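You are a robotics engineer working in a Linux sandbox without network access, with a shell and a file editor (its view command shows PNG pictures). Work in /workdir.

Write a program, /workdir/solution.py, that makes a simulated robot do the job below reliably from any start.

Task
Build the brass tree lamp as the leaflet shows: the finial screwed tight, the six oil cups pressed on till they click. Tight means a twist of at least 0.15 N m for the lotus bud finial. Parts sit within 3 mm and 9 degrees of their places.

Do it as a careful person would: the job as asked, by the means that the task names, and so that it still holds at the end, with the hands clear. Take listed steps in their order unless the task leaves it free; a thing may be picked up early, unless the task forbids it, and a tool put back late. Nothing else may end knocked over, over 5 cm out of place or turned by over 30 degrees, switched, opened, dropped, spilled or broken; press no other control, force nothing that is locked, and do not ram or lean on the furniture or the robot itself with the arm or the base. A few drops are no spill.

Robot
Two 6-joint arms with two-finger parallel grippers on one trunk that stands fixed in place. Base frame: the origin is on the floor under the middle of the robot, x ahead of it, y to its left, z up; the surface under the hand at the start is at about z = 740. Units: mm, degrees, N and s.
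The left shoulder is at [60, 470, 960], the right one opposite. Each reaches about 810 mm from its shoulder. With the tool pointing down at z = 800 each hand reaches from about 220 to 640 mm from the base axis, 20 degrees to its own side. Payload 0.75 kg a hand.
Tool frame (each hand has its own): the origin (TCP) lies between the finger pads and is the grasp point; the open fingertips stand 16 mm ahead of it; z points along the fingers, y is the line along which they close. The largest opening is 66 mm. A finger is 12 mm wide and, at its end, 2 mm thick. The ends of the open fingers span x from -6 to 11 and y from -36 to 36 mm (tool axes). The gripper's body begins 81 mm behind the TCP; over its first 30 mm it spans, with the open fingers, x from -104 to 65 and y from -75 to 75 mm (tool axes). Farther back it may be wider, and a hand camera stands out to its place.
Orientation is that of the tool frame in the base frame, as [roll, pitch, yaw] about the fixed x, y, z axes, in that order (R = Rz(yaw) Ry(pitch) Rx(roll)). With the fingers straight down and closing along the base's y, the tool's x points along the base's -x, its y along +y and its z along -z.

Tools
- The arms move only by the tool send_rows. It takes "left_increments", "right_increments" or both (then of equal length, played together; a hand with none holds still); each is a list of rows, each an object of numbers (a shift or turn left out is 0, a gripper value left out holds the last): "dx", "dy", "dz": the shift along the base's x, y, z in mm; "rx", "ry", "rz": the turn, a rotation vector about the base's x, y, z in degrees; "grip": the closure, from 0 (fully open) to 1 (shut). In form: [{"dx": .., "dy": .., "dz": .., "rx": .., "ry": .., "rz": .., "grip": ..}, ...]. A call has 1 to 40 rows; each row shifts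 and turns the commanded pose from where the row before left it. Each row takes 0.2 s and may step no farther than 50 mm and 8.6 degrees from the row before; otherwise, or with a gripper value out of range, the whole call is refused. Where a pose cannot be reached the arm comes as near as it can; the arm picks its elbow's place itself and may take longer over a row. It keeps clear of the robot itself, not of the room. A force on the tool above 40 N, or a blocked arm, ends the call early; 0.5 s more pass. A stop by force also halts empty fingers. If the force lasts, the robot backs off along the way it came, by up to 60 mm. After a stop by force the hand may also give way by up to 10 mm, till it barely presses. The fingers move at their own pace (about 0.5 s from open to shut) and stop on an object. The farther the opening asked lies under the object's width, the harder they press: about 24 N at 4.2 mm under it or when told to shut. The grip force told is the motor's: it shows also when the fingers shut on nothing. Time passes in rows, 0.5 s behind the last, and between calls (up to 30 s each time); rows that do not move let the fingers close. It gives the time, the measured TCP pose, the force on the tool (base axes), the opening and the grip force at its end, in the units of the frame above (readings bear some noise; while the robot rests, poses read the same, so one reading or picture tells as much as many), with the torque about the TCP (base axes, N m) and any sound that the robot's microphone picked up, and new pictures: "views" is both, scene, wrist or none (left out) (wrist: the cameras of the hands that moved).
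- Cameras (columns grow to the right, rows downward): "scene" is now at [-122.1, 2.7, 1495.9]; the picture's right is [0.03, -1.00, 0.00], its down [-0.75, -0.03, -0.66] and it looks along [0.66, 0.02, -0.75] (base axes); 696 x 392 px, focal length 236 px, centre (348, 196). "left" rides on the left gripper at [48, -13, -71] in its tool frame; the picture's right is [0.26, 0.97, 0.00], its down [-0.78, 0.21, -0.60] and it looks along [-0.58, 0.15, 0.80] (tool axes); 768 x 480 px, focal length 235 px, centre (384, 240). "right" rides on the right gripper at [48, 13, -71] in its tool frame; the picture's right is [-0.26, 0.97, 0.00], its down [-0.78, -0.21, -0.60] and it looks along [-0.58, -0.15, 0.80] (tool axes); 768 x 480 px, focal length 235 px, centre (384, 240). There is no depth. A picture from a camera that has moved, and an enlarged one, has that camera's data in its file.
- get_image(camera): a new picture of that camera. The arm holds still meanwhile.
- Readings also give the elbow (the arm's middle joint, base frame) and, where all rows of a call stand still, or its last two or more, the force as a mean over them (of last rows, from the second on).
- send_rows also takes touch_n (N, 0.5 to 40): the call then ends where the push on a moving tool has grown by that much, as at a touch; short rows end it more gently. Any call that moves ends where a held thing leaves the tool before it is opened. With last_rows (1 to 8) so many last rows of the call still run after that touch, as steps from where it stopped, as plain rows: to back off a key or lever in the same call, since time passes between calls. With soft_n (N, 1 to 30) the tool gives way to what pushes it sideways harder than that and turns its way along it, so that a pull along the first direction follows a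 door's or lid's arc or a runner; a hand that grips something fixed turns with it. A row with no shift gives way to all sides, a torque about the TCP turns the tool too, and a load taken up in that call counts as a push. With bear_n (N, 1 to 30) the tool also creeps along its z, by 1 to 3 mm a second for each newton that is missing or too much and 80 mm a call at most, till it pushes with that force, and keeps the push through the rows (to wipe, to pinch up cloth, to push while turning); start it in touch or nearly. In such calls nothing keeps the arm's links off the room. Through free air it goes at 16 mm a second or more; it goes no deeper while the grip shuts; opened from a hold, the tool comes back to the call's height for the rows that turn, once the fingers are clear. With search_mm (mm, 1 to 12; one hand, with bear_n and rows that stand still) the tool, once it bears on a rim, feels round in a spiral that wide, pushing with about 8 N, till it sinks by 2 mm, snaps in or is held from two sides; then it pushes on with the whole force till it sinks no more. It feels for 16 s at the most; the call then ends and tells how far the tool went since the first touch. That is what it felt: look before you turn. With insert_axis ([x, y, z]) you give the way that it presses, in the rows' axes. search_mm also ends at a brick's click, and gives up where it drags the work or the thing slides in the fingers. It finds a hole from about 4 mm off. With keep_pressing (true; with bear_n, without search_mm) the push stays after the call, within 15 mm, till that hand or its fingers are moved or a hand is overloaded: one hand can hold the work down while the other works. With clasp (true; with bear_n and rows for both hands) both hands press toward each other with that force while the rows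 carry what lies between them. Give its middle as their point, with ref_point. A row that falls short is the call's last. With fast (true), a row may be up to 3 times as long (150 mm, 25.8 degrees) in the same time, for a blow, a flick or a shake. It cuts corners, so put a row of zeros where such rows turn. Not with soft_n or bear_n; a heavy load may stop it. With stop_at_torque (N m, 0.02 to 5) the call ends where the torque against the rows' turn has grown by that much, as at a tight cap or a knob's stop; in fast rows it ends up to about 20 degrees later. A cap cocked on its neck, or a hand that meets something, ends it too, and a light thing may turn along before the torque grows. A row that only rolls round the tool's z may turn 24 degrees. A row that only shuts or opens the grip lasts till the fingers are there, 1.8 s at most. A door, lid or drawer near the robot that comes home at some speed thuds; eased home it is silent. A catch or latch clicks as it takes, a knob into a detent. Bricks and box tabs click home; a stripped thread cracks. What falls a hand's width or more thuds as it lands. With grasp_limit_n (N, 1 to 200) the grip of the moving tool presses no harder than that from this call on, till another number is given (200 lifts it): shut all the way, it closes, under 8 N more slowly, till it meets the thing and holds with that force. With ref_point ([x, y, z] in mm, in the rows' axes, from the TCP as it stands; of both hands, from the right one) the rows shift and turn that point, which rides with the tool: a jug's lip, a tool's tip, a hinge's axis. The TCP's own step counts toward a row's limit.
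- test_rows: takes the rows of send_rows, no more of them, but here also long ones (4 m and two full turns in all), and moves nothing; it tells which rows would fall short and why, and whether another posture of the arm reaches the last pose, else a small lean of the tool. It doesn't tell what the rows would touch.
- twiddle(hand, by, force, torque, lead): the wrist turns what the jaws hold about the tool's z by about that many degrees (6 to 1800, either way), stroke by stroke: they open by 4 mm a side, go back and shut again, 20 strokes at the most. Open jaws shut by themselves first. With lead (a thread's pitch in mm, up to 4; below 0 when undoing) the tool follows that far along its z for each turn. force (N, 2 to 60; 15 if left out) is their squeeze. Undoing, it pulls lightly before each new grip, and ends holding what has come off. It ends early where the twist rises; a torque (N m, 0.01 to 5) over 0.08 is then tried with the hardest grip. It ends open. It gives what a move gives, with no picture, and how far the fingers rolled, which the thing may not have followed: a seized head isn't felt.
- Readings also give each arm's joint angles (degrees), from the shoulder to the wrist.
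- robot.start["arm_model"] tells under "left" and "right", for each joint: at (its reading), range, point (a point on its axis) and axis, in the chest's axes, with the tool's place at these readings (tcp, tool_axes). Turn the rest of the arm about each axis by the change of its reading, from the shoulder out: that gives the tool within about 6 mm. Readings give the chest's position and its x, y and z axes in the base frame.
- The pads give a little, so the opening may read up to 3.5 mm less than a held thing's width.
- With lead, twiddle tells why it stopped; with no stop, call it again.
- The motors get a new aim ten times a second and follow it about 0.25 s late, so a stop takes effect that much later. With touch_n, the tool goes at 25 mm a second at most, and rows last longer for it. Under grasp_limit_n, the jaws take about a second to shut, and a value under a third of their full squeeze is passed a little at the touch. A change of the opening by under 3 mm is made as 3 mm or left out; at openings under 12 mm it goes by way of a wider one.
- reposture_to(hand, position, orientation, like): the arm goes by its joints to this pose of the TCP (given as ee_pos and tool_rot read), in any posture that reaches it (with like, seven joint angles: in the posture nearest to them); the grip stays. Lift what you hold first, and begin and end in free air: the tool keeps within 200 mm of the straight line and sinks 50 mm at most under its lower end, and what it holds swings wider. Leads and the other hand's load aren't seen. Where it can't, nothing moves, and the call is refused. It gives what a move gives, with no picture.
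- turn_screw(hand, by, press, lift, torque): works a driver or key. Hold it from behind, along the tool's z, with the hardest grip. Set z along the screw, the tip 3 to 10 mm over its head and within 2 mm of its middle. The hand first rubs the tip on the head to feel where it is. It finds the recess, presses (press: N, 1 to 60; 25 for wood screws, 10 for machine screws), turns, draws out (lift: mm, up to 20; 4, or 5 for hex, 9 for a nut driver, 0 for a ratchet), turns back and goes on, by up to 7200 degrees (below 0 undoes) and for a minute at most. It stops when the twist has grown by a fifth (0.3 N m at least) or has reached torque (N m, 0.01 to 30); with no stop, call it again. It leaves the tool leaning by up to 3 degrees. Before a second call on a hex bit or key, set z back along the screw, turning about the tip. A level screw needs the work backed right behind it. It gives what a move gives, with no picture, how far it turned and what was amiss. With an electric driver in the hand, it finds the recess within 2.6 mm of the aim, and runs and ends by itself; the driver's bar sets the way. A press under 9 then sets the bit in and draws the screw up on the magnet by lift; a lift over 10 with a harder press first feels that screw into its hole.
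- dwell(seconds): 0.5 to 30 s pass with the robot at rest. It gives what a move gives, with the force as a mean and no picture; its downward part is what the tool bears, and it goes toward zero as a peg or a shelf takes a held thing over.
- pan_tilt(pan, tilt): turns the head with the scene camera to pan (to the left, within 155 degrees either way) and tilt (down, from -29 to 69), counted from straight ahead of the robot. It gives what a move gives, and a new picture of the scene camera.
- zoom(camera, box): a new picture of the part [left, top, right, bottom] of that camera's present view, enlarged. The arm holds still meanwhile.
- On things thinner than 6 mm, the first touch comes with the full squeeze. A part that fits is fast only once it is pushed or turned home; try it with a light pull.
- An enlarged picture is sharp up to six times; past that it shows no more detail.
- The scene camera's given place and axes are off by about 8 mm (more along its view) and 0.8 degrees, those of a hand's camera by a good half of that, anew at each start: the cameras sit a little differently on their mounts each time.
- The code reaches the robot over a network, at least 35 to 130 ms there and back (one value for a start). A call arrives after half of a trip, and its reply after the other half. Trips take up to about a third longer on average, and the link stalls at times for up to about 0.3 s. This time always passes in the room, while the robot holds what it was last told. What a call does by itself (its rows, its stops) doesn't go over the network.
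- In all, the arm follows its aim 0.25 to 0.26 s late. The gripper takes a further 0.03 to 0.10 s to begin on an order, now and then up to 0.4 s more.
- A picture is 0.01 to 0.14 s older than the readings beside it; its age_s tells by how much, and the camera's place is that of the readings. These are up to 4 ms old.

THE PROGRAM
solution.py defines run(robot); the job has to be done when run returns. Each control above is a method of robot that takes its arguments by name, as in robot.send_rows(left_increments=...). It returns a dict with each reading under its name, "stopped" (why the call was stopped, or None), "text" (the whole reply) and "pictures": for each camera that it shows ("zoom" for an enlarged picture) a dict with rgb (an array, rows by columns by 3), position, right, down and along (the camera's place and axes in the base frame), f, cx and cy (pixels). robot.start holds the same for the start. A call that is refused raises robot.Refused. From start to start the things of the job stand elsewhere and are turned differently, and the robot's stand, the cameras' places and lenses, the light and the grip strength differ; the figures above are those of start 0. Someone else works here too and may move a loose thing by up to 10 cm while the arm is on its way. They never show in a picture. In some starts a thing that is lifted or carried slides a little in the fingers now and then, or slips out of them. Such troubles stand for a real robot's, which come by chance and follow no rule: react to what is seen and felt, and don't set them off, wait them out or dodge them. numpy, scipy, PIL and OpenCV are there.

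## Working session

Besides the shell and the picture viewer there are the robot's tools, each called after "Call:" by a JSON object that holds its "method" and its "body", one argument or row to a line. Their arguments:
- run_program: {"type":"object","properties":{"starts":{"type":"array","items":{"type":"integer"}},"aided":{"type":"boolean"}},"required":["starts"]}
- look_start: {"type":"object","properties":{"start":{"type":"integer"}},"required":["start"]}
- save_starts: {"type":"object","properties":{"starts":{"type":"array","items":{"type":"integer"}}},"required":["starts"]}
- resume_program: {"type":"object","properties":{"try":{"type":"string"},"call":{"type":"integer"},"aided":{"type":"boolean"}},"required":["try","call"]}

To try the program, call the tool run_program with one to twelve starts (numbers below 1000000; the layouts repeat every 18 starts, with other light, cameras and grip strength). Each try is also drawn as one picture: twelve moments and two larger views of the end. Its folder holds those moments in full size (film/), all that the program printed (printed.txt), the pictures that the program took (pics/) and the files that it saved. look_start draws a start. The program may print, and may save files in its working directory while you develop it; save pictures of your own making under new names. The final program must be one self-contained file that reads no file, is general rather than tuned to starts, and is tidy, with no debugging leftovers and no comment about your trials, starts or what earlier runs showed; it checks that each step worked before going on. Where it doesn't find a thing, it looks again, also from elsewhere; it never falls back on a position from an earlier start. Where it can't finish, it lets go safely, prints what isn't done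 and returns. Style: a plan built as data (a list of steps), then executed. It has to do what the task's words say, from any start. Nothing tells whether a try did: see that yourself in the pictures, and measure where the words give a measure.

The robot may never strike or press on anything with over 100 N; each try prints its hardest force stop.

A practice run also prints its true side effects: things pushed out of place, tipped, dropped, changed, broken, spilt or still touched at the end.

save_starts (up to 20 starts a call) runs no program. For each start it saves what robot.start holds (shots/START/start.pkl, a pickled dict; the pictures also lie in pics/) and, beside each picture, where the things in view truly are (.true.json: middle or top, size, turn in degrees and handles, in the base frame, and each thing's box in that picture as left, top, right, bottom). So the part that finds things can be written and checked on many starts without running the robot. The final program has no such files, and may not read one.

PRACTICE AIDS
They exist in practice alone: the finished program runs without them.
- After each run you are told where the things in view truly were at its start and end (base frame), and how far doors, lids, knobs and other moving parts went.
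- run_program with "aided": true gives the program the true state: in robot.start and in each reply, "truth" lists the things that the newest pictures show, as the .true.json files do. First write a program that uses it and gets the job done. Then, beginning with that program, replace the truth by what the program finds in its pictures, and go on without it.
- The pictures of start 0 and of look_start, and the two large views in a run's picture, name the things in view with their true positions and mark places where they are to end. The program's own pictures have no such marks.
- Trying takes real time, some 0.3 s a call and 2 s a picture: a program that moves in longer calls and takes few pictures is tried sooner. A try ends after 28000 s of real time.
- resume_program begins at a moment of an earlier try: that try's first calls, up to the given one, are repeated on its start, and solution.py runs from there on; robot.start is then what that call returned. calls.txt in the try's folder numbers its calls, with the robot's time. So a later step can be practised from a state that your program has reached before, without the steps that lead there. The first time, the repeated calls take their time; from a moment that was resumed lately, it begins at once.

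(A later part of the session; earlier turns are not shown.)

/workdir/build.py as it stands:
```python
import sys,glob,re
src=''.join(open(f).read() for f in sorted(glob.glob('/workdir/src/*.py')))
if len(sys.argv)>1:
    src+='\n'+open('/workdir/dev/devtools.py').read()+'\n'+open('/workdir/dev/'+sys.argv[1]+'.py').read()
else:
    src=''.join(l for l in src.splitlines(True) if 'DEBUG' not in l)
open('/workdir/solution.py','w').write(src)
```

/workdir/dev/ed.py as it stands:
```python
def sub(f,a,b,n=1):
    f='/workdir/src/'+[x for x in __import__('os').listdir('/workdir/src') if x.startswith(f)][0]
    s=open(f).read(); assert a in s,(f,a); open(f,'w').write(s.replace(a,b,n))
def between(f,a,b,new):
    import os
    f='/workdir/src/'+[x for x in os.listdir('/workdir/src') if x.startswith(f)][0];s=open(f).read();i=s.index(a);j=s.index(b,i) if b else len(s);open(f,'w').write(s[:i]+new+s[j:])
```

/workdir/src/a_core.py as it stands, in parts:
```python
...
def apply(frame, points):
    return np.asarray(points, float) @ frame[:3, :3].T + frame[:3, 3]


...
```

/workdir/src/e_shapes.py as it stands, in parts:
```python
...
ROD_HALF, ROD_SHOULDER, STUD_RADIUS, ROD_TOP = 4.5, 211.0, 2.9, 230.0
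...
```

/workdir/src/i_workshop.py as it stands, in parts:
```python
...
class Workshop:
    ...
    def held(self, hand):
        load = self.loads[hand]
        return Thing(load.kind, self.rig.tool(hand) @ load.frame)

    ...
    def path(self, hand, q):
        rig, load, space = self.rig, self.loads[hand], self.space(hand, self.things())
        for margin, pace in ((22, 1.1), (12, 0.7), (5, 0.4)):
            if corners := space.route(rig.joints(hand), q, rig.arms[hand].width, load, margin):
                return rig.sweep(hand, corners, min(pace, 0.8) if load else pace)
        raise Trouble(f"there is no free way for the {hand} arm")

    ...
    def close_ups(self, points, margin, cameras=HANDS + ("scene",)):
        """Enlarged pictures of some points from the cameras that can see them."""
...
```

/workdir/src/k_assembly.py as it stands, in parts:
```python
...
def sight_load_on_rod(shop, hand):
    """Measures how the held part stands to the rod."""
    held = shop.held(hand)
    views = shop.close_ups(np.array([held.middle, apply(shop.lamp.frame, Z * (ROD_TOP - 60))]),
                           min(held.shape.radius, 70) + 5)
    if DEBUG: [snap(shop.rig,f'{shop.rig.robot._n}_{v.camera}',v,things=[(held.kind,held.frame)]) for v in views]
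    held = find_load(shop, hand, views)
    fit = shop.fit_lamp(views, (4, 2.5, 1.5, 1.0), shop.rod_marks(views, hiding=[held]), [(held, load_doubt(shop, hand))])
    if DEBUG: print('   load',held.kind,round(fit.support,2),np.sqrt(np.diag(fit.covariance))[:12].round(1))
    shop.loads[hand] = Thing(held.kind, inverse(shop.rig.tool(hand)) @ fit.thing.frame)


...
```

```bash
cd /workdir && cat src/d_rig.py src/h_planning.py
```

```text
# ---------------------------------------------------------------- moving and looking

ROW_KEYS = ("dx", "dy", "dz", "rx", "ry", "rz")
SAG = np.array([0.0, 0.15, 0.3, 0.7, 0.6, 0.0])  # degrees for each N m of weight on a joint
FRICTION = np.array([0.13, 0.25, 0.05, 0.06, 0.18, 0.15])  # degrees that a joint trails its command
FRICTION_BY_LOAD = np.array([0.0, 0.103, 0.095, 0.15, 0.2, 0.0])
LIFT_SPEED = ((8.5, 10.0), (7.0, 1.2))  # at these loads (N m) the shoulder lifts by so many degrees a row
OPEN, LINK_RADIUS = 66.0, 42.0
PAD = np.array([3.0, 0.0, 7.0])  # the middle between the finger pads, in the tool's frame


def along_path(path, marks):
    """Joint angles at fractional indices of a path."""
    return np.column_stack([np.interp(marks, np.arange(len(path)), joint) for joint in np.transpose(path)])


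class Arm:
    """One arm's readings, and the commands that make up for its sag and friction."""

    def __init__(self, hand, start):
        self.hand, self.chain = hand, Chain(hand, start)
        self.read(start)
        self.command = self.q - self.sag_and_friction(self.q)[0]

    def read(self, reply):
        axes = Rotation.from_euler("xyz", reply[self.hand + "_tool_rot"], degrees=True).as_matrix()
        told = np.delete(reply[self.hand + "_joint angles"], 2) * self.chain.signs
        self.q = self.chain.refined(told, pose(reply[self.hand + "_ee_pos"], axes))
        self.width = reply[self.hand + "_gripper_width"]

    def torques(self, q, push=0.0):
        """The load on each joint (N m), while the tool pushes down by so many newtons."""
        elbow, wrist, tool = self.chain.links(q)
        shoulder, across = self.chain.shoulder, heading(q[0] + 90)
        masses = ((1, 0.8, shoulder + 0.7 * (elbow - shoulder)), (2, 0.73, elbow + 0.62 * (wrist - elbow)),
                  (4, 0.97, apply(tool, [-15, 0, -117])), (5, -push / 9.81, apply(tool, PAD)))
        along = unit(wrist - elbow)
        joints = ((Z, shoulder), (across, shoulder), (across, elbow), (along, wrist),
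                  (turn(along * q[3]) @ across, wrist), (tool[:3, 2], wrist))
        return np.array([sum(np.cross(place - point, -Z * mass * 0.00981) @ axis
                             for last, mass, place in masses if last >= joint)
                         for joint, (axis, point) in enumerate(joints)])

    def sag_and_friction(self, q, push=0.0):
        """How far the joints give under their load, and how far they trail their commands."""
        load = self.torques(q, push)
        return SAG * load, FRICTION + FRICTION_BY_LOAD * np.abs(load)

    def commands(self, path, push):
        """Commands that bring the readings along a path of joint angles."""
        sag, band = self.sag_and_friction(self.q)
        here, play = self.q, np.clip(self.command - self.q + sag, -band, band)
        for q in path:
            sag, band = self.sag_and_friction(q, push)
            here, play = q, np.clip(play + (q - here) * 12, -band, band)
            yield q - sag + play

    def rows(self, commands):
        aims = [self.chain.forward(q) for q in [self.command] + commands]
        return [dict(zip(ROW_KEYS, np.concatenate([b[:3, 3] - a[:3, 3], turn_between(a, b)]).tolist()))
                for a, b in zip(aims, aims[1:])]

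    def learn(self, before):
        """Of the miss that friction can't explain after a move in free air, a part is there to stay."""
        sag, band = self.sag_and_friction(self.q)
        lead = self.command - self.q + sag
        share = np.interp(np.abs(self.q - before).max(), [2, 15], [0.55, 0.9])
        self.command = self.command - share * (lead - np.clip(lead, -band, band))


class Rig:
    """The robot, with poses and pictures put right by the calibration."""

    def __init__(self, robot):
        self.robot, self.heard = robot, ""
        self.arms = {hand: Arm(hand, robot.start) for hand in HANDS}
        self.calibration = Calibration({hand: arm.chain for hand, arm in self.arms.items()})
        self.gains = {camera: white_balance([picture["rgb"]])
                      for camera, picture in robot.start["pictures"].items()}
        self.lenses = {camera: self.view(camera, picture)
                       for camera, picture in robot.start["pictures"].items()}
        self.mounts = {hand: inverse(arm.chain.forward(arm.q)) @ self.lenses[hand].given
                       for hand, arm in self.arms.items()}

    def call(self, control, **arguments):
        try:
            reply = getattr(self.robot, control)(**arguments)
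        except self.robot.Refused as refusal:
            raise Trouble(f"the robot refuses: {refusal}") from refusal
        self.heard += str(reply.get("heard", ""))
        if "left_ee_pos" in reply:
            for arm in self.arms.values():
                arm.read(reply)
        return reply

    def joints(self, hand):
        return self.arms[hand].q + self.calibration.joints[hand]

    def tool(self, hand):
        return self.arms[hand].chain.forward(self.joints(hand))

    def mount(self, hand):
        """The hand camera's pose in the tool's frame."""
        return self.mounts[hand] @ nudge(self.calibration.mounts[hand])

    def view(self, camera, picture):
        q = self.arms[camera].q if camera in HANDS else None
        view = self.calibration.correct(View(camera, picture, self.gains[camera], q))
        view.robot = [body for hand in HANDS for body in self.bodies(hand)]
        return view

    def bodies(self, hand, q=None):
        """The gripper and the links of an arm, as they stand or at given joint angles."""
        arm = self.arms[hand]
        elbow, wrist, tool = arm.chain.links(self.joints(hand) if q is None else q)
        links = Shape([tube(arm.chain.shoulder, elbow, LINK_RADIUS), tube(elbow, wrist, LINK_RADIUS)], spacing=20.0)
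        return [Thing("gripper", tool, gripper(hand, round(arm.width))), Thing("links", np.eye(4), links)]

    def look(self, camera):
        return self.view(camera, self.call("get_image", camera=camera)["pictures"][camera])

    def turn_head(self, pan, tilt):
        self.lenses["scene"] = self.view("scene", self.call("pan_tilt", pan=pan, tilt=tilt)["pictures"]["scene"])

    def lens(self, camera):
        """A view from where the camera is now, to aim with; its picture is an old one."""
        lens = self.lenses[camera]
        lens.robot = [body for hand in HANDS for body in self.bodies(hand)]
        if camera in HANDS:
            lens.frame = self.tool(camera) @ self.mount(camera)
            return lens
        return self.calibration.correct(lens)

    def zoom(self, camera, points, margin):
        """An enlarged picture of these points and a margin round them; None where they are out of sight."""
        lens = self.lens(camera)
        depth, pixels = lens.depth(points).min(), lens.project(points)
        low, high = pixels.min(axis=0), pixels.max(axis=0)
        if depth < 20 or not lens.inside((low + high) / 2, 5):
            return None
        share = np.clip(((high - low + 2 * margin * lens.focal / depth) / lens.size).max(), 1 / 6, 0.99)
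        corner = np.clip((low + high - share * lens.size) / 2, 0, (1 - share) * lens.size)
        box = np.concatenate([corner, corner + share * lens.size]).tolist()
        return self.view(camera, self.call("zoom", camera=camera, box=box)["pictures"]["zoom"])

    def play(self, paths, rest=1, touching=False, push=0.0, **options):
        """Takes the arms along paths of true joint angles, a row for each; returns the last reply."""
        count, commands = max(map(len, paths.values())) + rest, {}
        before = {hand: self.arms[hand].q for hand in paths}
        for hand, path in paths.items():
            path = np.array(list(path) + [path[-1]] * (count - len(path))) - self.calibration.joints[hand]
            commands[hand] = np.array([self.arms[hand].command] + list(self.arms[hand].commands(path, push)))
        longest = np.max([[max(length([row[key] for key in ROW_KEYS[:3]]) / 45,
                               length([row[key] for key in ROW_KEYS[3:]]) / 7.8)
                           for row in self.arms[hand].rows(list(commands[hand][1:]))] for hand in paths], axis=0)
        marks = np.concatenate([row + np.arange(1, int(size) + 2) / (int(size) + 1) for row, size in enumerate(longest)])
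        for first in range(0, len(marks), 40):
            batch = {hand: list(along_path(commands[hand], marks[first:first + 40])) for hand in paths}
            reply = self.call("send_rows", **options,
                              **{hand + "_increments": self.arms[hand].rows(batch[hand]) for hand in paths})
            for hand in paths:
                self.arms[hand].command = self.arms[hand].q if reply["stopped"] else batch[hand][-1]
            if reply["stopped"]:
                return reply
        for hand in paths if rest and not touching and not push else ():
            self.arms[hand].learn(before[hand])
        return reply

    def sweep(self, hand, corners, pace=1.0):
        """Rows along straight lines in joint space, starting and ending gently."""
        corners = np.array([self.joints(hand)] + list(corners))
        fine = np.concatenate([np.linspace(a, b, 20, endpoint=False) for a, b in zip(corners, corners[1:])]
                              + [corners[-1:]])
        arm = self.arms[hand]
        tools = [arm.chain.forward(q) for q in fine]
        lifts = -np.diff(fine[:, 1]) / np.interp([arm.torques(q)[1] for q in fine[1:]], *LIFT_SPEED)
        rows = np.cumsum([1e-9] + [max(length(b[:3, 3] - a[:3, 3]) / 30, length(turn_between(a, b)) / 6.0, lift, 1e-9)
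                                   for a, b, lift in zip(tools, tools[1:], lifts)]) / pace
        steps = np.ones(int(rows[-1]) + 2)
        steps[[0, -1]] = 0.5
        marks = np.cumsum(steps) / steps.sum() * rows[-1]
        return along_path(fine, np.interp(marks, rows, np.arange(len(fine))))

    def line(self, hand, goal, step=12.0):
        """Rows along the straight line to a tool pose."""
        start, q, path = self.tool(hand), self.joints(hand), []
        count = max(length(goal[:3, 3] - start[:3, 3]) / step, length(turn_between(start, goal)) / 5)
        for tool in between(start, goal, int(count) + 1):
            q = self.arms[hand].chain.nearest(tool, q)
            if q is None:
                raise Trouble("a pose is out of reach")
            path.append(q)
        return path

    def move(self, paths, **options):
        reply = self.play(paths, **options)
        if reply["stopped"]:
            raise Trouble(reply["stopped"])

    def slide(self, hand, goal, step=12.0, **options):
        """Goes straight to a tool pose; returns by how much the tool is off it."""
        self.move({hand: self.line(hand, goal, step)}, **options)
        if DEBUG: print('     slide',(self.tool(hand)-goal)[:3,3].round(1),turn_between(goal,self.tool(hand)).round(1),options,self.heard[-20:])
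        return self.tool(hand)[:3, 3] - goal[:3, 3]

    def settle(self, hand, goal, within=1.0, tries=5):
        """Goes straight to a tool pose, and corrects until the readings are there."""
        for _ in range(tries):
            miss = self.slide(hand, goal, 8.0, rest=2)
            if length(miss * [1, 1, 0.5]) < within and length(turn_between(self.tool(hand), goal)) < 0.4 + within:
                break

    def grip(self, hand, width, **options):
        """Opens or shuts the fingers to a width; returns the opening that they come to."""
        rows = [{"grip": float(np.clip(1 - width / OPEN, 0, 1))}, {"dx": 0.0}]
        if self.call("send_rows", **{hand + "_increments": rows}, **options)["stopped"]:
            self.arms[hand].command = self.arms[hand].q
        return self.arms[hand].width


# ---------------------------------------------------------------- planning

FAR = 35.0  # gaps wider than this are not told apart
FURNITURE = [block((0, 1200), (-900, 900), (600, TABLE)), block((-300, 205), (-700, 700), (700, 845))]  # table, stand
Grip = namedtuple("Grip", "height width opening")  # where a part is held, its width there, the fingers' opening
GRIPS = {"drip plate": Grip(15.5, 23.4, 42), "top bowl": Grip(15, 22.4, 35), "bead": Grip(14, 26.8, 43),
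         "cup": Grip(23, 37, 53), "finial": Grip(19, 26.6, 43), "rod": Grip(185, 9, 36), "peg": Grip(12, 6.5, 30),
         **dict.fromkeys(PEG_REACH, Grip(13.5, 24, 42))}
ROLLING = ("bead", "cup", "finial")
STANDOFF = 55.0  # how far from a part the hand stops to look
SLACK = 3.0  # how far a step that is under way may eat into the margins that its plan kept
HOVER = 14.0  # how far above the rod or a peg a part stops to be lined up


class Option(namedtuple("Option", "cost hand tool above")):
    """A way to take or leave a part; above: how far the tool stays over the usual height."""

    def __lt__(self, other):
        return self.cost < other.cost


class Seat(namedtuple("Seat", "kind frame rise slide")):
    """Where a part goes; it is put on from rise above, and may slide the last way by itself."""

    def frames(self):
        spins = (0, 180) if self.kind in PEG_REACH else range(0, 360, 5 if self.kind == "cup" else 15)
        return [spun(self.frame, spin) for spin in spins]


class Space:
    """What one arm has to keep clear of; slack: how far it may eat into the margins that plans keep."""

    def __init__(self, chain, hand, things, furniture, slack=0.0):
        self.chain, self.hand, self.furniture, self.slack = chain, hand, furniture, slack
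        self.points = np.concatenate([thing.points() for thing in things] + [np.zeros((1, 3))])
        self.high = self.points[self.points[:, 2] > MAT + 40]

    def room(self, body):
        """The gap round a body; the furniture's flat faces count as a little farther off."""
        local = apply(inverse(body.frame), self.points)
        near = local[np.all((local > body.shape.low - FAR) & (local < body.shape.high + FAR), axis=1)]
        return min(body.shape.distances(near).min(initial=FAR), self.furniture.distances(body.points()).min() + 5)

    def gap(self, q, width, load=None):
        """The gap round the forearm, the gripper and its load (a thing in the tool's frame)."""
        elbow, wrist, tool = self.chain.links(q)
        along, offsets = unit(wrist - elbow), self.high - elbow
        offsets -= np.clip(offsets @ along, 0, FOREARM)[:, None] * along
        gap = min(np.linalg.norm(offsets, axis=1).min(initial=99) - LINK_RADIUS,
                  self.room(Thing("gripper", tool, gripper(self.hand, round(width)))))
        return min(gap, self.room(Thing(load.kind, tool @ load.frame))) if load else gap

    def free(self, start, end, width, load, margin):
        """Whether the straight way in joint space keeps a margin, or near its ends as much as they do."""
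        reach = np.abs(end - start) @ np.radians([600, 550, 450, 220, 260, 150]) * 0.6 + 1e-6
        first, last = self.gap(start, width, load), self.gap(end, width, load)
        done, gap = 0.0, first
        while done < reach:
            need = min(margin, first - 2 + 0.1 * done, last - 2 + 0.1 * (reach - done))
            if gap < need:
                return False
            done += max(gap - need, 8) + 4
            gap = self.gap(start + (end - start) * min(done / reach, 1), width, load)
        return True

    def route(self, start, end, width, load, margin):
        """Corners of a free way between two postures, the end included; None if there is none."""
        if self.free(start, end, width, load, margin):
            return [end]
        random, nodes = np.random.default_rng(0), [start, end]
        for spread in np.repeat([10, 18, 28], 90):
            q = start + (end - start) * np.clip(random.uniform(-0.3, 1.3), 0, 1) + random.normal(0, spread, 6)
            q[1] -= abs(random.normal(0, spread / 2))
            if len(nodes) < 70 and self.chain.spare(q) > 0 and self.gap(q, width, load) > margin + 3:
                nodes.append(q)
        nodes = np.array(nodes)
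        costs = np.linalg.norm((nodes[:, None] - nodes) * [1, 1, 1, 0.5, 0.5, 0.4], axis=2) + 8
        checked = set()
        while True:
            totals, onward = dijkstra(costs, indices=1, return_predecessors=True)
            if np.isinf(totals[0]):
                return None
            way = [0]
            while way[-1] != 1:
                way.append(onward[way[-1]])
            for a, b in zip(way, way[1:]):
                if (a, b) not in checked and not self.free(nodes[a], nodes[b], width, load, margin):
                    costs[a, b] = costs[b, a] = 0
                    break
                checked.add((a, b))
            else:
                return list(nodes[way[1:]])

    def strain(self, tools, width, load=None, least=4.0):
        """How awkward a sequence of tool poses is; infinite where it can't be done."""
        postures = []
        for tool in tools:
            postures.append(self.chain.posture(tool, self.slack))
            if postures[-1] is None:
                return np.inf
        postures, gap = np.array(postures), FAR
        if np.abs(np.diff(postures, axis=0)).max(initial=0) > 50:
            return np.inf
        for q in postures:
            gap = min(gap, self.gap(q, width, load))
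            if gap < least - self.slack / 2:
                return np.inf
        return (11 / gap) ** 1.5 + (15 / postures[:, 4].min()) ** 2 + (25 / postures[:, 2].min()) ** 2 \
            + (np.abs(postures[:, [3, 5]]).max() / 150) ** 2 + max(3 - min(map(self.chain.spare, postures)), 0) / 4


def hold(kind, lean):
    """The tool's pose in the frame of a part that it holds at a lean from the part's axis."""
    axes = tool_axes(0, lean)
    return pose(Z * GRIPS[kind].height - axes @ PAD, axes)


@lru_cache(maxsize=None)
def leans(kind):
    """The leans at which the open gripper fits round a part."""
    fingers = gripper("left", GRIPS[kind].opening)
    fitting = [lean for lean in range(-40, 141, 5) if fingers.distances(
        apply(inverse(hold(kind, lean)), SHAPES[kind].points)).min() > (0.5 if SHAPES[kind].dish else 5)]
    return [lean for lean in fitting if lean % 10 == 0 or lean + 5 not in fitting or lean - 5 not in fitting]


def all_grasps(kind):
    return [(hand, lean) for hand in HANDS for lean in leans(kind)]


def easy_grasps(kind):
    """The grasps with which an upright part can go almost anywhere, with their costs."""
    return {(hand, lean): Option(abs(lean) / 30, hand, None, 0) for hand, lean in all_grasps(kind) if 30 <= lean <= 60}


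def alike(thing):
    """The poses of a part that look the same as its own."""
    frames = [thing.frame]
    if thing.kind == "bead" and thing.tilt > 45:
        frames.append(turned(thing.frame, thing.frame[:3, 0] * 180, thing.middle))
    for frame in frames:
        if thing.kind in PEG_REACH:
            spins = (0, 180)
        else:
            spins = bearing(frame[2, :3]) + np.array([0, 180]) if thing.tilt % 155 > 25 else np.arange(0, 360, 15)
        for spin in spins:
            yield spun(frame, spin)


def grasps(thing, lean, swivels):
    """The tool poses that hold a part at a lean with the fingers closing about level, swivelled about the vertical."""
    return [turned(frame @ hold(thing.kind, lean), Z * swivel, apply(frame, Z * GRIPS[thing.kind].height))
            for frame in alike(thing) for swivel in swivels]


def backed(tool, distance):
    """A tool pose some way back along the way in, which runs between the fingers and the vertical."""
    return shifted(tool, unit(1.2 * Z - tool[:3, 2]) * distance)


def withdrawn(tool):
    """A tool pose from which the open fingers are clear of what they held on the lamp."""
    return shifted(tool, -45 * unit(tool[:3, 2] * [1, 1, 0.4]))


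def table_options(spaces, thing, allowed, heights=(0, 3.5, 6.5), swivels=(0,)):
    """For each hand and lean, the least awkward way to take a part up from the table."""
    options = {}
    for raised in heights:
        for hand, lean in allowed:
            for tool in grasps(thing, lean, swivels):
                tool = shifted(tool, Z * raised)
                cost = raised / 2 + spaces[hand].strain([backed(tool, far) for far in (0, 18, STANDOFF)],
                                                        GRIPS[thing.kind].opening, least=4 if raised else 6)
                if cost < options.get((hand, lean), (np.inf,))[0]:
                    options[hand, lean] = Option(cost, hand, tool, raised)
        if len(options) >= 3:
            break
    return options


def any_options(spaces, thing):
    """Ways to take a part up at all: if need be askew, so that the pads turn it, or by the corners of its hub."""
    for swivel in (0, 15, 25) + (45,) * (thing.kind in PEG_REACH):
        options = table_options(spaces, thing, all_grasps(thing.kind), swivels={swivel, -swivel})
        if options:
            break
    return options


def leave_option(space, load, place):
    """The least awkward way to put a load (a thing in the tool's frame) down at a place."""
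    return min(Option(space.strain([backed(tool, far) for far in (0, 18, STANDOFF)], GRIPS[load.kind].opening),
                      space.hand, tool, 0) for tool in (frame @ inverse(load.frame) for frame in alike(place)))


def seat_option(space, seat, tool):
    """How awkward it is to bring a part down to its seat with the tool ending at a pose, or at the lowest
    height above that where there is room; from there the part has to slide down the rod by itself."""
    opening, best = GRIPS[seat.kind].opening, Option(np.inf, space.hand, tool, 0)
    cost = space.strain([shifted(tool, Z * (seat.rise + HOVER))], opening)
    for height in np.linspace(seat.rise, 0, int(seat.rise / 16) + 2):
        here = shifted(tool, Z * height)
        cost = max(cost, space.strain([here], opening)) if cost < np.inf else cost
        if cost == np.inf:
            break
        if height <= seat.slide and cost + height / 25 < best.cost \
                and space.strain([here, withdrawn(here)], opening) < np.inf:
            best = Option(cost + height / 25, space.hand, tool, height)
    return best


def seat_options(spaces, seat, allowed):
    """For each hand and lean, the least awkward way to seat a part."""
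    options = {}
    for hand, lean in allowed:
        best = min(seat_option(spaces[hand], seat, frame @ hold(seat.kind, lean)) for frame in seat.frames())
        if best.cost < np.inf:
            options[hand, lean] = best
    return options
```

```bash
cd /workdir && python3 - <<'E'
import sys; sys.path.insert(0,'dev')
from ed import *
sub('k','''    held = shop.held(hand)
    views = shop.close_ups(np.array([held.middle, apply(shop.lamp.frame, Z * (ROD_TOP - 60))]),
                           min(held.shape.radius, 70) + 5)''','''    held, depth = shop.held(hand), 60 if shop.lamp.bare_from < ROD_SHOULDER - 20 else 115
    views = shop.close_ups(np.array([held.middle, apply(shop.lamp.frame, Z * (ROD_TOP - depth))]),
                           min(held.shape.radius, 70) + 5)''')
E
python3 build.py exp7 && cat dev/resume.txt && df -h /workdir | tail -1 && du -sh runs
```

```text
/dev/vda        252G  9.3G   72G  12% /
7.8G	runs
```

Call:
{"method": "run_program", "body": {
  "starts": [23,25,26,27,28,29,34,35,20]
}}

```text
start 23: the program ran to its end; ended at 2167 s after 1631 calls; force stops 0; side effects: none; picture: runs/036_start23/film.png
truly, at the start (base frame, mm): tree lamp foot middle [529.0, 3.0, 864.0], turned -111.0 degrees; brass drip plate middle [590.0, -155.0, 758.0], turned -90.0 degrees; brass spacer bead middle [579.0, 367.0, 762.0], turned 76.0 degrees; long cross arm middle [510.0, 145.0, 761.0], turned 0.0 degrees; brass spacer bead middle [454.0, 306.0, 762.0], turned -139.0 degrees; middle cross arm middle [525.0, 215.0, 761.0], turned 0.0 degrees; brass spacer bead middle [497.0, 360.0, 762.0], turned -101.0 degrees; short cross arm middle [605.0, 294.0, 761.0], turned 179.0 degrees; brass spacer bead middle [349.0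, 269.0, 762.0], turned 77.0 degrees; brass top bowl middle [584.0, -285.0, 757.0], turned 18.0 degrees; lotus bud finial middle [584.0, -368.0, 762.0], turned -72.0 degrees; brass oil cup middle [416.0, -393.0, 755.0], turned 0.0 degrees; brass oil cup middle [466.0, -262.0, 762.0], turned 42.0 degrees; brass oil cup middle [473.0, -402.0, 754.0], turned -101.0 degrees; brass oil cup middle [468.0, -189.0, 762.0], turned -30.0 degrees; brass oil cup middle [389.0, -17.0, 762.0], turned -154.0 degrees
truly, at the end (base frame, mm): tree lamp foot middle [529.0, 10.0, 864.0], turned -155.0 degrees; brass drip plate middle [528.0, 11.0, 790.0], turned -108.0 degrees; brass spacer bead middle [528.0, 11.0, 938.0], turned 95.0 degrees; long cross arm middle [528.0, 10.0, 837.0], turned -152.0 degrees; brass spacer bead middle [528.0, 11.0, 812.0], turned -150.0 degrees; middle cross arm middle [529.0, 11.0, 879.0], turned -66.0 degrees; brass spacer bead middle [529.0, 11.0, 896.0], turned 104.0 degrees; short cross arm middle [529.0, 11.0, 921.0], turned 25.0 degrees; brass spacer bead middle [529.0, 11.0, 854.0], turned 85.0 degrees; brass top bowl middle [528.0, 11.0, 959.0], turned 44.0 degrees; lotus bud finial middle [529.0, 10.0, 990.0], turned 73.0 degrees; brass oil cup middle [400.0, 205.0, 764.0], turned 90.0 degrees; brass oil cup middle [466.0, -262.0, 762.0], turned 42.0 degrees; brass oil cup middle [473.0, -402.0, 754.0], turned -101.0 degrees; brass oil cup middle [562.0, -62.0, 896.0], turned -48.0 degrees; brass oil cup middle [389.0, -17.0, 762.0], turned -154.0 degrees
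GAVE UP 16 set a cup on its peg at (55.5, 0, 176)

start 25: the program ran to its end; ended at 1712 s after 1163 calls; force stops 0; side effects: none; picture: runs/036_start25/film.png
truly, at the start (base frame, mm): tree lamp foot middle [376.0, 115.0, 864.0], turned 108.0 degrees; brass drip plate middle [522.0, -52.0, 758.0], turned 102.0 degrees; brass spacer bead middle [349.0, 342.0, 762.0], turned 126.0 degrees; long cross arm middle [456.0, 237.0, 761.0], turned 0.0 degrees; brass spacer bead middle [459.0, 318.0, 762.0], turned -107.0 degrees; middle cross arm middle [375.0, 515.0, 756.0], turned -152.0 degrees; brass spacer bead middle [311.0, 284.0, 762.0], turned 141.0 degrees; short cross arm middle [528.0, 397.0, 761.0], turned -145.0 degrees; brass spacer bead middle [289.0, 412.0, 762.0], turned -1.0 degrees; brass top bowl middle [549.0, -192.0, 757.0], turned -90.0 degrees; lotus bud finial middle [297.0, -242.0, 762.0], turned -57.0 degrees; brass oil cup middle [357.0, -220.0, 762.0], turned -59.0 degrees; brass oil cup middle [370.0, -101.0, 762.0], turned 50.0 degrees; brass oil cup middle [467.0, -169.0, 762.0], turned 75.0 degrees; brass oil cup middle [296.0, -96.0, 762.0], turned -90.0 degrees; brass oil cup middle [556.0, -280.0, 762.0], turned -111.0 degrees
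truly, at the end (base frame, mm): tree lamp foot middle [372.0, 126.0, 864.0], turned 96.0 degrees; brass drip plate middle [372.0, 126.0, 790.0], turned 117.0 degrees; brass spacer bead middle [372.0, 126.0, 896.0], turned -7.0 degrees; long cross arm middle [372.0, 126.0, 837.0], turned -85.0 degrees; brass spacer bead middle [372.0, 126.0, 854.0], turned -118.0 degrees; middle cross arm middle [372.0, 126.0, 879.0], turned 4.0 degrees; brass spacer bead middle [372.0, 127.0, 812.0], turned -90.0 degrees; short cross arm middle [372.0, 126.0, 921.0], turned 94.0 degrees; brass spacer bead middle [372.0, 125.0, 938.0], turned -39.0 degrees; brass top bowl middle [373.0, 126.0, 959.0], turned -107.0 degrees; lotus bud finial middle [372.0, 126.0, 990.0], turned 118.0 degrees; brass oil cup middle [364.0, 230.0, 855.0], turned -61.0 degrees; brass oil cup middle [368.0, 182.0, 938.0], turned 2.0 degrees; brass oil cup middle [292.0, 120.0, 896.0], turned 142.0 degrees; brass oil cup middle [377.0, 70.0, 938.0], turned -125.0 degrees; brass oil cup middle [381.0, 22.0, 854.0], turned -28.0 degrees
END

start 26: the program ran to its end; ended at 1767 s after 1187 calls; force stops 0; side effects: none; picture: runs/036_start26/film.png
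truly, at the start (base frame, mm): tree lamp foot middle [473.0, 13.0, 864.0], turned -90.0 degrees; brass drip plate middle [549.0, -177.0, 758.0], turned -176.0 degrees; brass spacer bead middle [361.0, 434.0, 753.0], turned 23.0 degrees; long cross arm middle [332.0, 39.0, 761.0], turned -114.0 degrees; brass spacer bead middle [335.0, 244.0, 762.0], turned -172.0 degrees; middle cross arm middle [467.0, 213.0, 761.0], turned 0.0 degrees; brass spacer bead middle [457.0, 369.0, 762.0], turned 61.0 degrees; short cross arm middle [502.0, 283.0, 761.0], turned 0.0 degrees; brass spacer bead middle [301.0, 376.0, 762.0], turned 146.0 degrees; brass top bowl middle [465.0, -386.0, 755.0], turned -179.0 degrees; lotus bud finial middle [291.0, -188.0, 762.0], turned -90.0 degrees; brass oil cup middle [487.0, -312.0, 762.0], turned 166.0 degrees; brass oil cup middle [417.0, -205.0, 762.0], turned 11.0 degrees; brass oil cup middle [358.0, -174.0, 762.0], turned -179.0 degrees; brass oil cup middle [341.0, -118.0, 762.0], turned -90.0 degrees; brass oil cup middle [358.0, -393.0, 755.0], turned 169.0 degrees
truly, at the end (base frame, mm): tree lamp foot middle [471.0, 16.0, 864.0], turned -103.0 degrees; brass drip plate middle [472.0, 16.0, 790.0], turned -77.0 degrees; brass spacer bead middle [471.0, 16.0, 938.0], turned 92.0 degrees; long cross arm middle [472.0, 16.0, 837.0], turned 78.0 degrees; brass spacer bead middle [471.0, 16.0, 812.0], turned -142.0 degrees; middle cross arm middle [472.0, 16.0, 879.0], turned -12.0 degrees; brass spacer bead middle [472.0, 15.0, 854.0], turned 135.0 degrees; short cross arm middle [471.0, 16.0, 921.0], turned -102.0 degrees; brass spacer bead middle [471.0, 15.0, 896.0], turned -126.0 degrees; brass top bowl middle [472.0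, 16.0, 959.0], turned 134.0 degrees; lotus bud finial middle [471.0, 16.0, 990.0], turned 120.0 degrees; brass oil cup middle [493.0, 117.0, 855.0], turned -161.0 degrees; brass oil cup middle [393.0, 32.0, 896.0], turned -41.0 degrees; brass oil cup middle [460.0, -39.0, 938.0], turned -106.0 degrees; brass oil cup middle [483.0, 71.0, 938.0], turned -136.0 degrees; brass oil cup middle [450.0, -86.0, 854.0], turned 88.0 degrees
END

start 27: the program ran to its end; ended at 1539 s after 1096 calls; force stops 0; side effects: none; picture: runs/036_start27/film.png
truly, at the start (base frame, mm): tree lamp foot middle [431.0, -126.0, 864.0], turned 81.0 degrees; brass drip plate middle [528.0, -279.0, 758.0], turned -92.0 degrees; brass spacer bead middle [592.0, 208.0, 762.0], turned 81.0 degrees; long cross arm middle [474.0, 31.0, 761.0], turned -157.0 degrees; brass spacer bead middle [297.0, -11.0, 762.0], turned -77.0 degrees; middle cross arm middle [410.0, 300.0, 757.0], turned 27.0 degrees; brass spacer bead middle [347.0, 202.0, 762.0], turned -95.0 degrees; short cross arm middle [510.0, 162.0, 761.0], turned -2.0 degrees; brass spacer bead middle [305.0, 85.0, 762.0], turned -9.0 degrees; brass top bowl middle [506.0, -505.0, 755.0], turned -69.0 degrees; lotus bud finial middle [616.0, -425.0, 752.0], turned 15.0 degrees; brass oil cup middle [333.0, -437.0, 762.0], turned 90.0 degrees; brass oil cup middle [414.0, -246.0, 762.0], turned 69.0 degrees; brass oil cup middle [323.0, -97.0, 762.0], turned 106.0 degrees; brass oil cup middle [284.0, -336.0, 762.0], turned 13.0 degrees; brass oil cup middle [589.0, -483.0, 762.0], turned 159.0 degrees
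truly, at the end (base frame, mm): tree lamp foot middle [433.0, -124.0, 864.0], turned 79.0 degrees; brass drip plate middle [432.0, -124.0, 790.0], turned 135.0 degrees; brass spacer bead middle [433.0, -123.0, 938.0], turned 85.0 degrees; long cross arm middle [433.0, -124.0, 837.0], turned -102.0 degrees; brass spacer bead middle [433.0, -125.0, 812.0], turned -97.0 degrees; middle cross arm middle [433.0, -124.0, 879.0], turned -13.0 degrees; brass spacer bead middle [433.0, -124.0, 896.0], turned 136.0 degrees; short cross arm middle [433.0, -124.0, 921.0], turned -101.0 degrees; brass spacer bead middle [433.0, -124.0, 854.0], turned -15.0 degrees; brass top bowl middle [433.0, -124.0, 959.0], turned 11.0 degrees; lotus bud finial middle [433.0, -124.0, 990.0], turned 27.0 degrees; brass oil cup middle [454.0, -22.0, 854.0], turned -127.0 degrees; brass oil cup middle [511.0, -141.0, 896.0], turned 39.0 degrees; brass oil cup middle [444.0, -69.0, 938.0], turned 105.0 degrees; brass oil cup middle [355.0, -106.0, 896.0], turned 132.0 degrees; brass oil cup middle [412.0, -226.0, 854.0], turned 12.0 degrees
END

start 28: the program ran to its end; ended at 579 s after 524 calls; force stops 0; side effects: none; picture: runs/036_start28/film.png
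truly, at the start (base frame, mm): tree lamp foot middle [473.0, -44.0, 864.0], turned 149.0 degrees; brass drip plate middle [590.0, -205.0, 758.0], turned -90.0 degrees; brass spacer bead middle [369.0, 83.0, 762.0], turned 2.0 degrees; long cross arm middle [363.0, 378.0, 756.0], turned 77.0 degrees; brass spacer bead middle [512.0, 352.0, 762.0], turned 92.0 degrees; middle cross arm middle [525.0, 165.0, 761.0], turned 0.0 degrees; brass spacer bead middle [634.0, 280.0, 762.0], turned 127.0 degrees; short cross arm middle [560.0, 235.0, 761.0], turned 0.0 degrees; brass spacer bead middle [563.0, 287.0, 762.0], turned 51.0 degrees; brass top bowl middle [636.0, -408.0, 757.0], turned 119.0 degrees; lotus bud finial middle [471.0, -449.0, 753.0], turned 81.0 degrees; brass oil cup middle [470.0, -165.0, 762.0], turned -90.0 degrees; brass oil cup middle [404.0, -397.0, 762.0], turned 142.0 degrees; brass oil cup middle [480.0, -400.0, 762.0], turned -179.0 degrees; brass oil cup middle [365.0, -310.0, 762.0], turned -13.0 degrees; brass oil cup middle [434.0, -232.0, 762.0], turned -18.0 degrees
truly, at the end (base frame, mm): tree lamp foot middle [473.0, -44.0, 864.0], turned 149.0 degrees; brass drip plate middle [473.0, -44.0, 790.0], turned -49.0 degrees; brass spacer bead middle [473.0, -44.0, 812.0], turned 21.0 degrees; long cross arm middle [473.0, -44.0, 837.0], turned 62.0 degrees; brass spacer bead middle [474.0, -44.0, 938.0], turned 97.0 degrees; middle cross arm middle [473.0, -44.0, 879.0], turned -29.0 degrees; brass spacer bead middle [474.0, -44.0, 896.0], turned 139.0 degrees; short cross arm middle [473.0, -44.0, 921.0], turned -118.0 degrees; brass spacer bead middle [474.0, -44.0, 854.0], turned 101.0 degrees; brass top bowl middle [636.0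, -408.0, 757.0], turned 119.0 degrees; lotus bud finial middle [471.0, -449.0, 753.0], turned 81.0 degrees; brass oil cup middle [470.0, -165.0, 762.0], turned -90.0 degrees; brass oil cup middle [404.0, -397.0, 762.0], turned 142.0 degrees; brass oil cup middle [480.0, -400.0, 762.0], turned -179.0 degrees; brass oil cup middle [365.0, -310.0, 762.0], turned -13.0 degrees; brass oil cup middle [434.0, -232.0, 762.0], turned -18.0 degrees
GAVE UP 11 put the top bowl on the rod at (0, 0, 202)

start 29: the program ran to its end; ended at 1537 s after 1109 calls; force stops 0; side effects: none; picture: runs/036_start29/film.png
truly, at the start (base frame, mm): tree lamp foot middle [468.0, 33.0, 864.0], turned -6.0 degrees; brass drip plate middle [546.0, -186.0, 758.0], turned -78.0 degrees; brass spacer bead middle [302.0, 81.0, 762.0], turned -57.0 degrees; long cross arm middle [460.0, 145.0, 761.0], turned 0.0 degrees; brass spacer bead middle [517.0, 399.0, 762.0], turned -151.0 degrees; middle cross arm middle [475.0, 215.0, 761.0], turned 0.0 degrees; brass spacer bead middle [454.0, 359.0, 762.0], turned 22.0 degrees; short cross arm middle [510.0, 285.0, 761.0], turned 0.0 degrees; brass spacer bead middle [293.0, 170.0, 762.0], turned 7.0 degrees; brass top bowl middle [614.0, -345.0, 756.0], turned 140.0 degrees; lotus bud finial middle [488.0, -281.0, 762.0], turned -80.0 degrees; brass oil cup middle [420.0, -145.0, 762.0], turned 22.0 degrees; brass oil cup middle [405.0, -329.0, 762.0], turned 89.0 degrees; brass oil cup middle [317.0, -222.0, 762.0], turned 119.0 degrees; brass oil cup middle [294.0, 17.0, 762.0], turned 91.0 degrees; brass oil cup middle [485.0, -402.0, 754.0], turned 65.0 degrees
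truly, at the end (base frame, mm): tree lamp foot middle [468.0, 53.0, 864.0], turned -64.0 degrees; brass drip plate middle [468.0, 52.0, 790.0], turned 7.0 degrees; brass spacer bead middle [468.0, 53.0, 812.0], turned -171.0 degrees; long cross arm middle [468.0, 53.0, 837.0], turned -153.0 degrees; brass spacer bead middle [469.0, 53.0, 938.0], turned -33.0 degrees; middle cross arm middle [468.0, 53.0, 879.0], turned -63.0 degrees; brass spacer bead middle [468.0, 52.0, 896.0], turned 137.0 degrees; short cross arm middle [468.0, 53.0, 921.0], turned -154.0 degrees; brass spacer bead middle [468.0, 53.0, 854.0], turned 98.0 degrees; brass top bowl middle [468.0, 53.0, 959.0], turned 144.0 degrees; lotus bud finial middle [468.0, 53.0, 990.0], turned 168.0 degrees; brass oil cup middle [504.0, -19.0, 896.0], turned 2.0 degrees; brass oil cup middle [561.0, 99.0, 854.0], turned 88.0 degrees; brass oil cup middle [432.0, 124.0, 896.0], turned -23.0 degrees; brass oil cup middle [418.0, 28.0, 938.0], turned -20.0 degrees; brass oil cup middle [375.0, 6.0, 855.0], turned 164.0 degrees
END

start 34: the program ran to its end; ended at 1516 s after 1064 calls; force stops 0; side effects: none; picture: runs/036_start34/film.png
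truly, at the start (base frame, mm): tree lamp foot middle [414.0, 34.0, 864.0], turned -100.0 degrees; brass drip plate middle [588.0, -57.0, 758.0], turned -93.0 degrees; brass spacer bead middle [355.0, 151.0, 762.0], turned -152.0 degrees; long cross arm middle [507.0, 170.0, 761.0], turned 0.0 degrees; brass spacer bead middle [590.0, 475.0, 753.0], turned 158.0 degrees; middle cross arm middle [537.0, 257.0, 761.0], turned -174.0 degrees; brass spacer bead middle [539.0, 378.0, 762.0], turned 177.0 degrees; short cross arm middle [620.0, 316.0, 761.0], turned -4.0 degrees; brass spacer bead middle [377.0, 215.0, 762.0], turned 41.0 degrees; brass top bowl middle [529.0, -355.0, 756.0], turned -67.0 degrees; lotus bud finial middle [611.0, -338.0, 762.0], turned 34.0 degrees; brass oil cup middle [521.0, -212.0, 762.0], turned 174.0 degrees; brass oil cup middle [674.0, -282.0, 754.0], turned 176.0 degrees; brass oil cup middle [416.0, -328.0, 762.0], turned -119.0 degrees; brass oil cup middle [484.0, -152.0, 762.0], turned -31.0 degrees; brass oil cup middle [544.0, -266.0, 762.0], turned -178.0 degrees
truly, at the end (base frame, mm): tree lamp foot middle [414.0, 34.0, 864.0], turned -100.0 degrees; brass drip plate middle [414.0, 34.0, 790.0], turned -4.0 degrees; brass spacer bead middle [414.0, 34.0, 812.0], turned 79.0 degrees; long cross arm middle [414.0, 34.0, 837.0], turned -100.0 degrees; brass spacer bead middle [414.0, 34.0, 938.0], turned 52.0 degrees; middle cross arm middle [414.0, 33.0, 879.0], turned 170.0 degrees; brass spacer bead middle [414.0, 33.0, 896.0], turned 164.0 degrees; short cross arm middle [414.0, 34.0, 921.0], turned -101.0 degrees; brass spacer bead middle [415.0, 33.0, 854.0], turned -97.0 degrees; brass top bowl middle [414.0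, 33.0, 959.0], turned 44.0 degrees; lotus bud finial middle [414.0, 34.0, 990.0], turned -115.0 degrees; brass oil cup middle [404.0, -21.0, 938.0], turned 161.0 degrees; brass oil cup middle [396.0, -69.0, 854.0], turned -112.0 degrees; brass oil cup middle [432.0, 136.0, 855.0], turned 41.0 degrees; brass oil cup middle [492.0, 20.0, 896.0], turned -36.0 degrees; brass oil cup middle [335.0, 47.0, 896.0], turned -176.0 degrees
END

start 35: the program ran to its end; ended at 558 s after 487 calls; force stops 0; side effects: none; picture: runs/036_start35/film.png
truly, at the start (base frame, mm): tree lamp foot middle [530.0, -35.0, 864.0], turned -90.0 degrees; brass drip plate middle [589.0, -230.0, 758.0], turned 174.0 degrees; brass spacer bead middle [574.0, 292.0, 762.0], turned -87.0 degrees; long cross arm middle [453.0, 90.0, 761.0], turned 167.0 degrees; brass spacer bead middle [463.0, 221.0, 762.0], turned -34.0 degrees; middle cross arm middle [525.0, 165.0, 761.0], turned 0.0 degrees; brass spacer bead middle [343.0, 380.0, 753.0], turned 113.0 degrees; short cross arm middle [644.0, -44.0, 761.0], turned -92.0 degrees; brass spacer bead middle [397.0, 348.0, 762.0], turned 9.0 degrees; brass top bowl middle [589.0, -396.0, 757.0], turned 180.0 degrees; lotus bud finial middle [423.0, -305.0, 762.0], turned 42.0 degrees; brass oil cup middle [421.0, -1.0, 762.0], turned -140.0 degrees; brass oil cup middle [368.0, -239.0, 762.0], turned 37.0 degrees; brass oil cup middle [377.0, -108.0, 762.0], turned 4.0 degrees; brass oil cup middle [436.0, -144.0, 762.0], turned -156.0 degrees; brass oil cup middle [463.0, -383.0, 762.0], turned -14.0 degrees
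truly, at the end (base frame, mm): tree lamp foot middle [534.0, -33.0, 864.0], turned -113.0 degrees; brass drip plate middle [535.0, -34.0, 790.0], turned -70.0 degrees; brass spacer bead middle [535.0, -34.0, 854.0], turned 163.0 degrees; long cross arm middle [535.0, -33.0, 837.0], turned -113.0 degrees; brass spacer bead middle [534.0, -33.0, 812.0], turned 47.0 degrees; middle cross arm middle [534.0, -33.0, 879.0], turned -22.0 degrees; brass spacer bead middle [343.0, 380.0, 753.0], turned 113.0 degrees; short cross arm middle [600.0, -75.0, 761.0], turned -98.0 degrees; brass spacer bead middle [535.0, -34.0, 896.0], turned 11.0 degrees; brass top bowl middle [589.0, -396.0, 757.0], turned 180.0 degrees; lotus bud finial middle [425.0, -307.0, 762.0], turned -47.0 degrees; brass oil cup middle [421.0, -1.0, 762.0], turned -140.0 degrees; brass oil cup middle [368.0, -239.0, 762.0], turned 37.0 degrees; brass oil cup middle [377.0, -108.0, 762.0], turned 4.0 degrees; brass oil cup middle [436.0, -144.0, 762.0], turned -156.0 degrees; brass oil cup middle [463.0, -383.0, 762.0], turned -14.0 degrees
GAVE UP 9 put the short arm on the rod at (0, 0, 160)

start 20: the program ran to its end; ended at 1592 s after 1065 calls; force stops 0; side effects: none; picture: runs/036_start20/film.png
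truly, at the start (base frame, mm): tree lamp foot middle [480.0, 15.0, 864.0], turned -90.0 degrees; brass drip plate middle [540.0, -155.0, 758.0], turned -90.0 degrees; brass spacer bead middle [355.0, 333.0, 762.0], turned -169.0 degrees; long cross arm middle [460.0, 145.0, 761.0], turned 0.0 degrees; brass spacer bead middle [406.0, 372.0, 762.0], turned 40.0 degrees; middle cross arm middle [305.0, 185.0, 761.0], turned -87.0 degrees; brass spacer bead middle [337.0, 432.0, 753.0], turned 10.0 degrees; short cross arm middle [497.0, 235.0, 761.0], turned 175.0 degrees; brass spacer bead middle [510.0, 351.0, 762.0], turned 141.0 degrees; brass top bowl middle [417.0, -390.0, 754.0], turned -8.0 degrees; lotus bud finial middle [411.0, -116.0, 762.0], turned 167.0 degrees; brass oil cup middle [315.0, -352.0, 762.0], turned 2.0 degrees; brass oil cup middle [466.0, -300.0, 762.0], turned -80.0 degrees; brass oil cup middle [635.0, -368.0, 755.0], turned -76.0 degrees; brass oil cup middle [399.0, -265.0, 762.0], turned -93.0 degrees; brass oil cup middle [302.0, -100.0, 762.0], turned -4.0 degrees
truly, at the end (base frame, mm): tree lamp foot middle [474.0, 19.0, 864.0], turned -108.0 degrees; brass drip plate middle [475.0, 20.0, 790.0], turned -85.0 degrees; brass spacer bead middle [474.0, 19.0, 854.0], turned 43.0 degrees; long cross arm middle [475.0, 19.0, 837.0], turned -109.0 degrees; brass spacer bead middle [474.0, 19.0, 896.0], turned -132.0 degrees; middle cross arm middle [474.0, 19.0, 879.0], turned 162.0 degrees; brass spacer bead middle [475.0, 19.0, 938.0], turned 82.0 degrees; short cross arm middle [474.0, 19.0, 921.0], turned 71.0 degrees; brass spacer bead middle [474.0, 18.0, 812.0], turned -112.0 degrees; brass top bowl middle [474.0,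 20.0, 959.0], turned 72.0 degrees; lotus bud finial middle [474.0, 19.0, 989.0], turned 123.0 degrees; brass oil cup middle [441.0, -79.0, 855.0], turned -35.0 degrees; brass oil cup middle [398.0, 44.0, 896.0], turned -121.0 degrees; brass oil cup middle [508.0, 118.0, 854.0], turned -159.0 degrees; brass oil cup middle [457.0, -34.0, 938.0], turned -4.0 degrees; brass oil cup middle [492.0, 72.0, 938.0], turned -17.0 degrees
END
```

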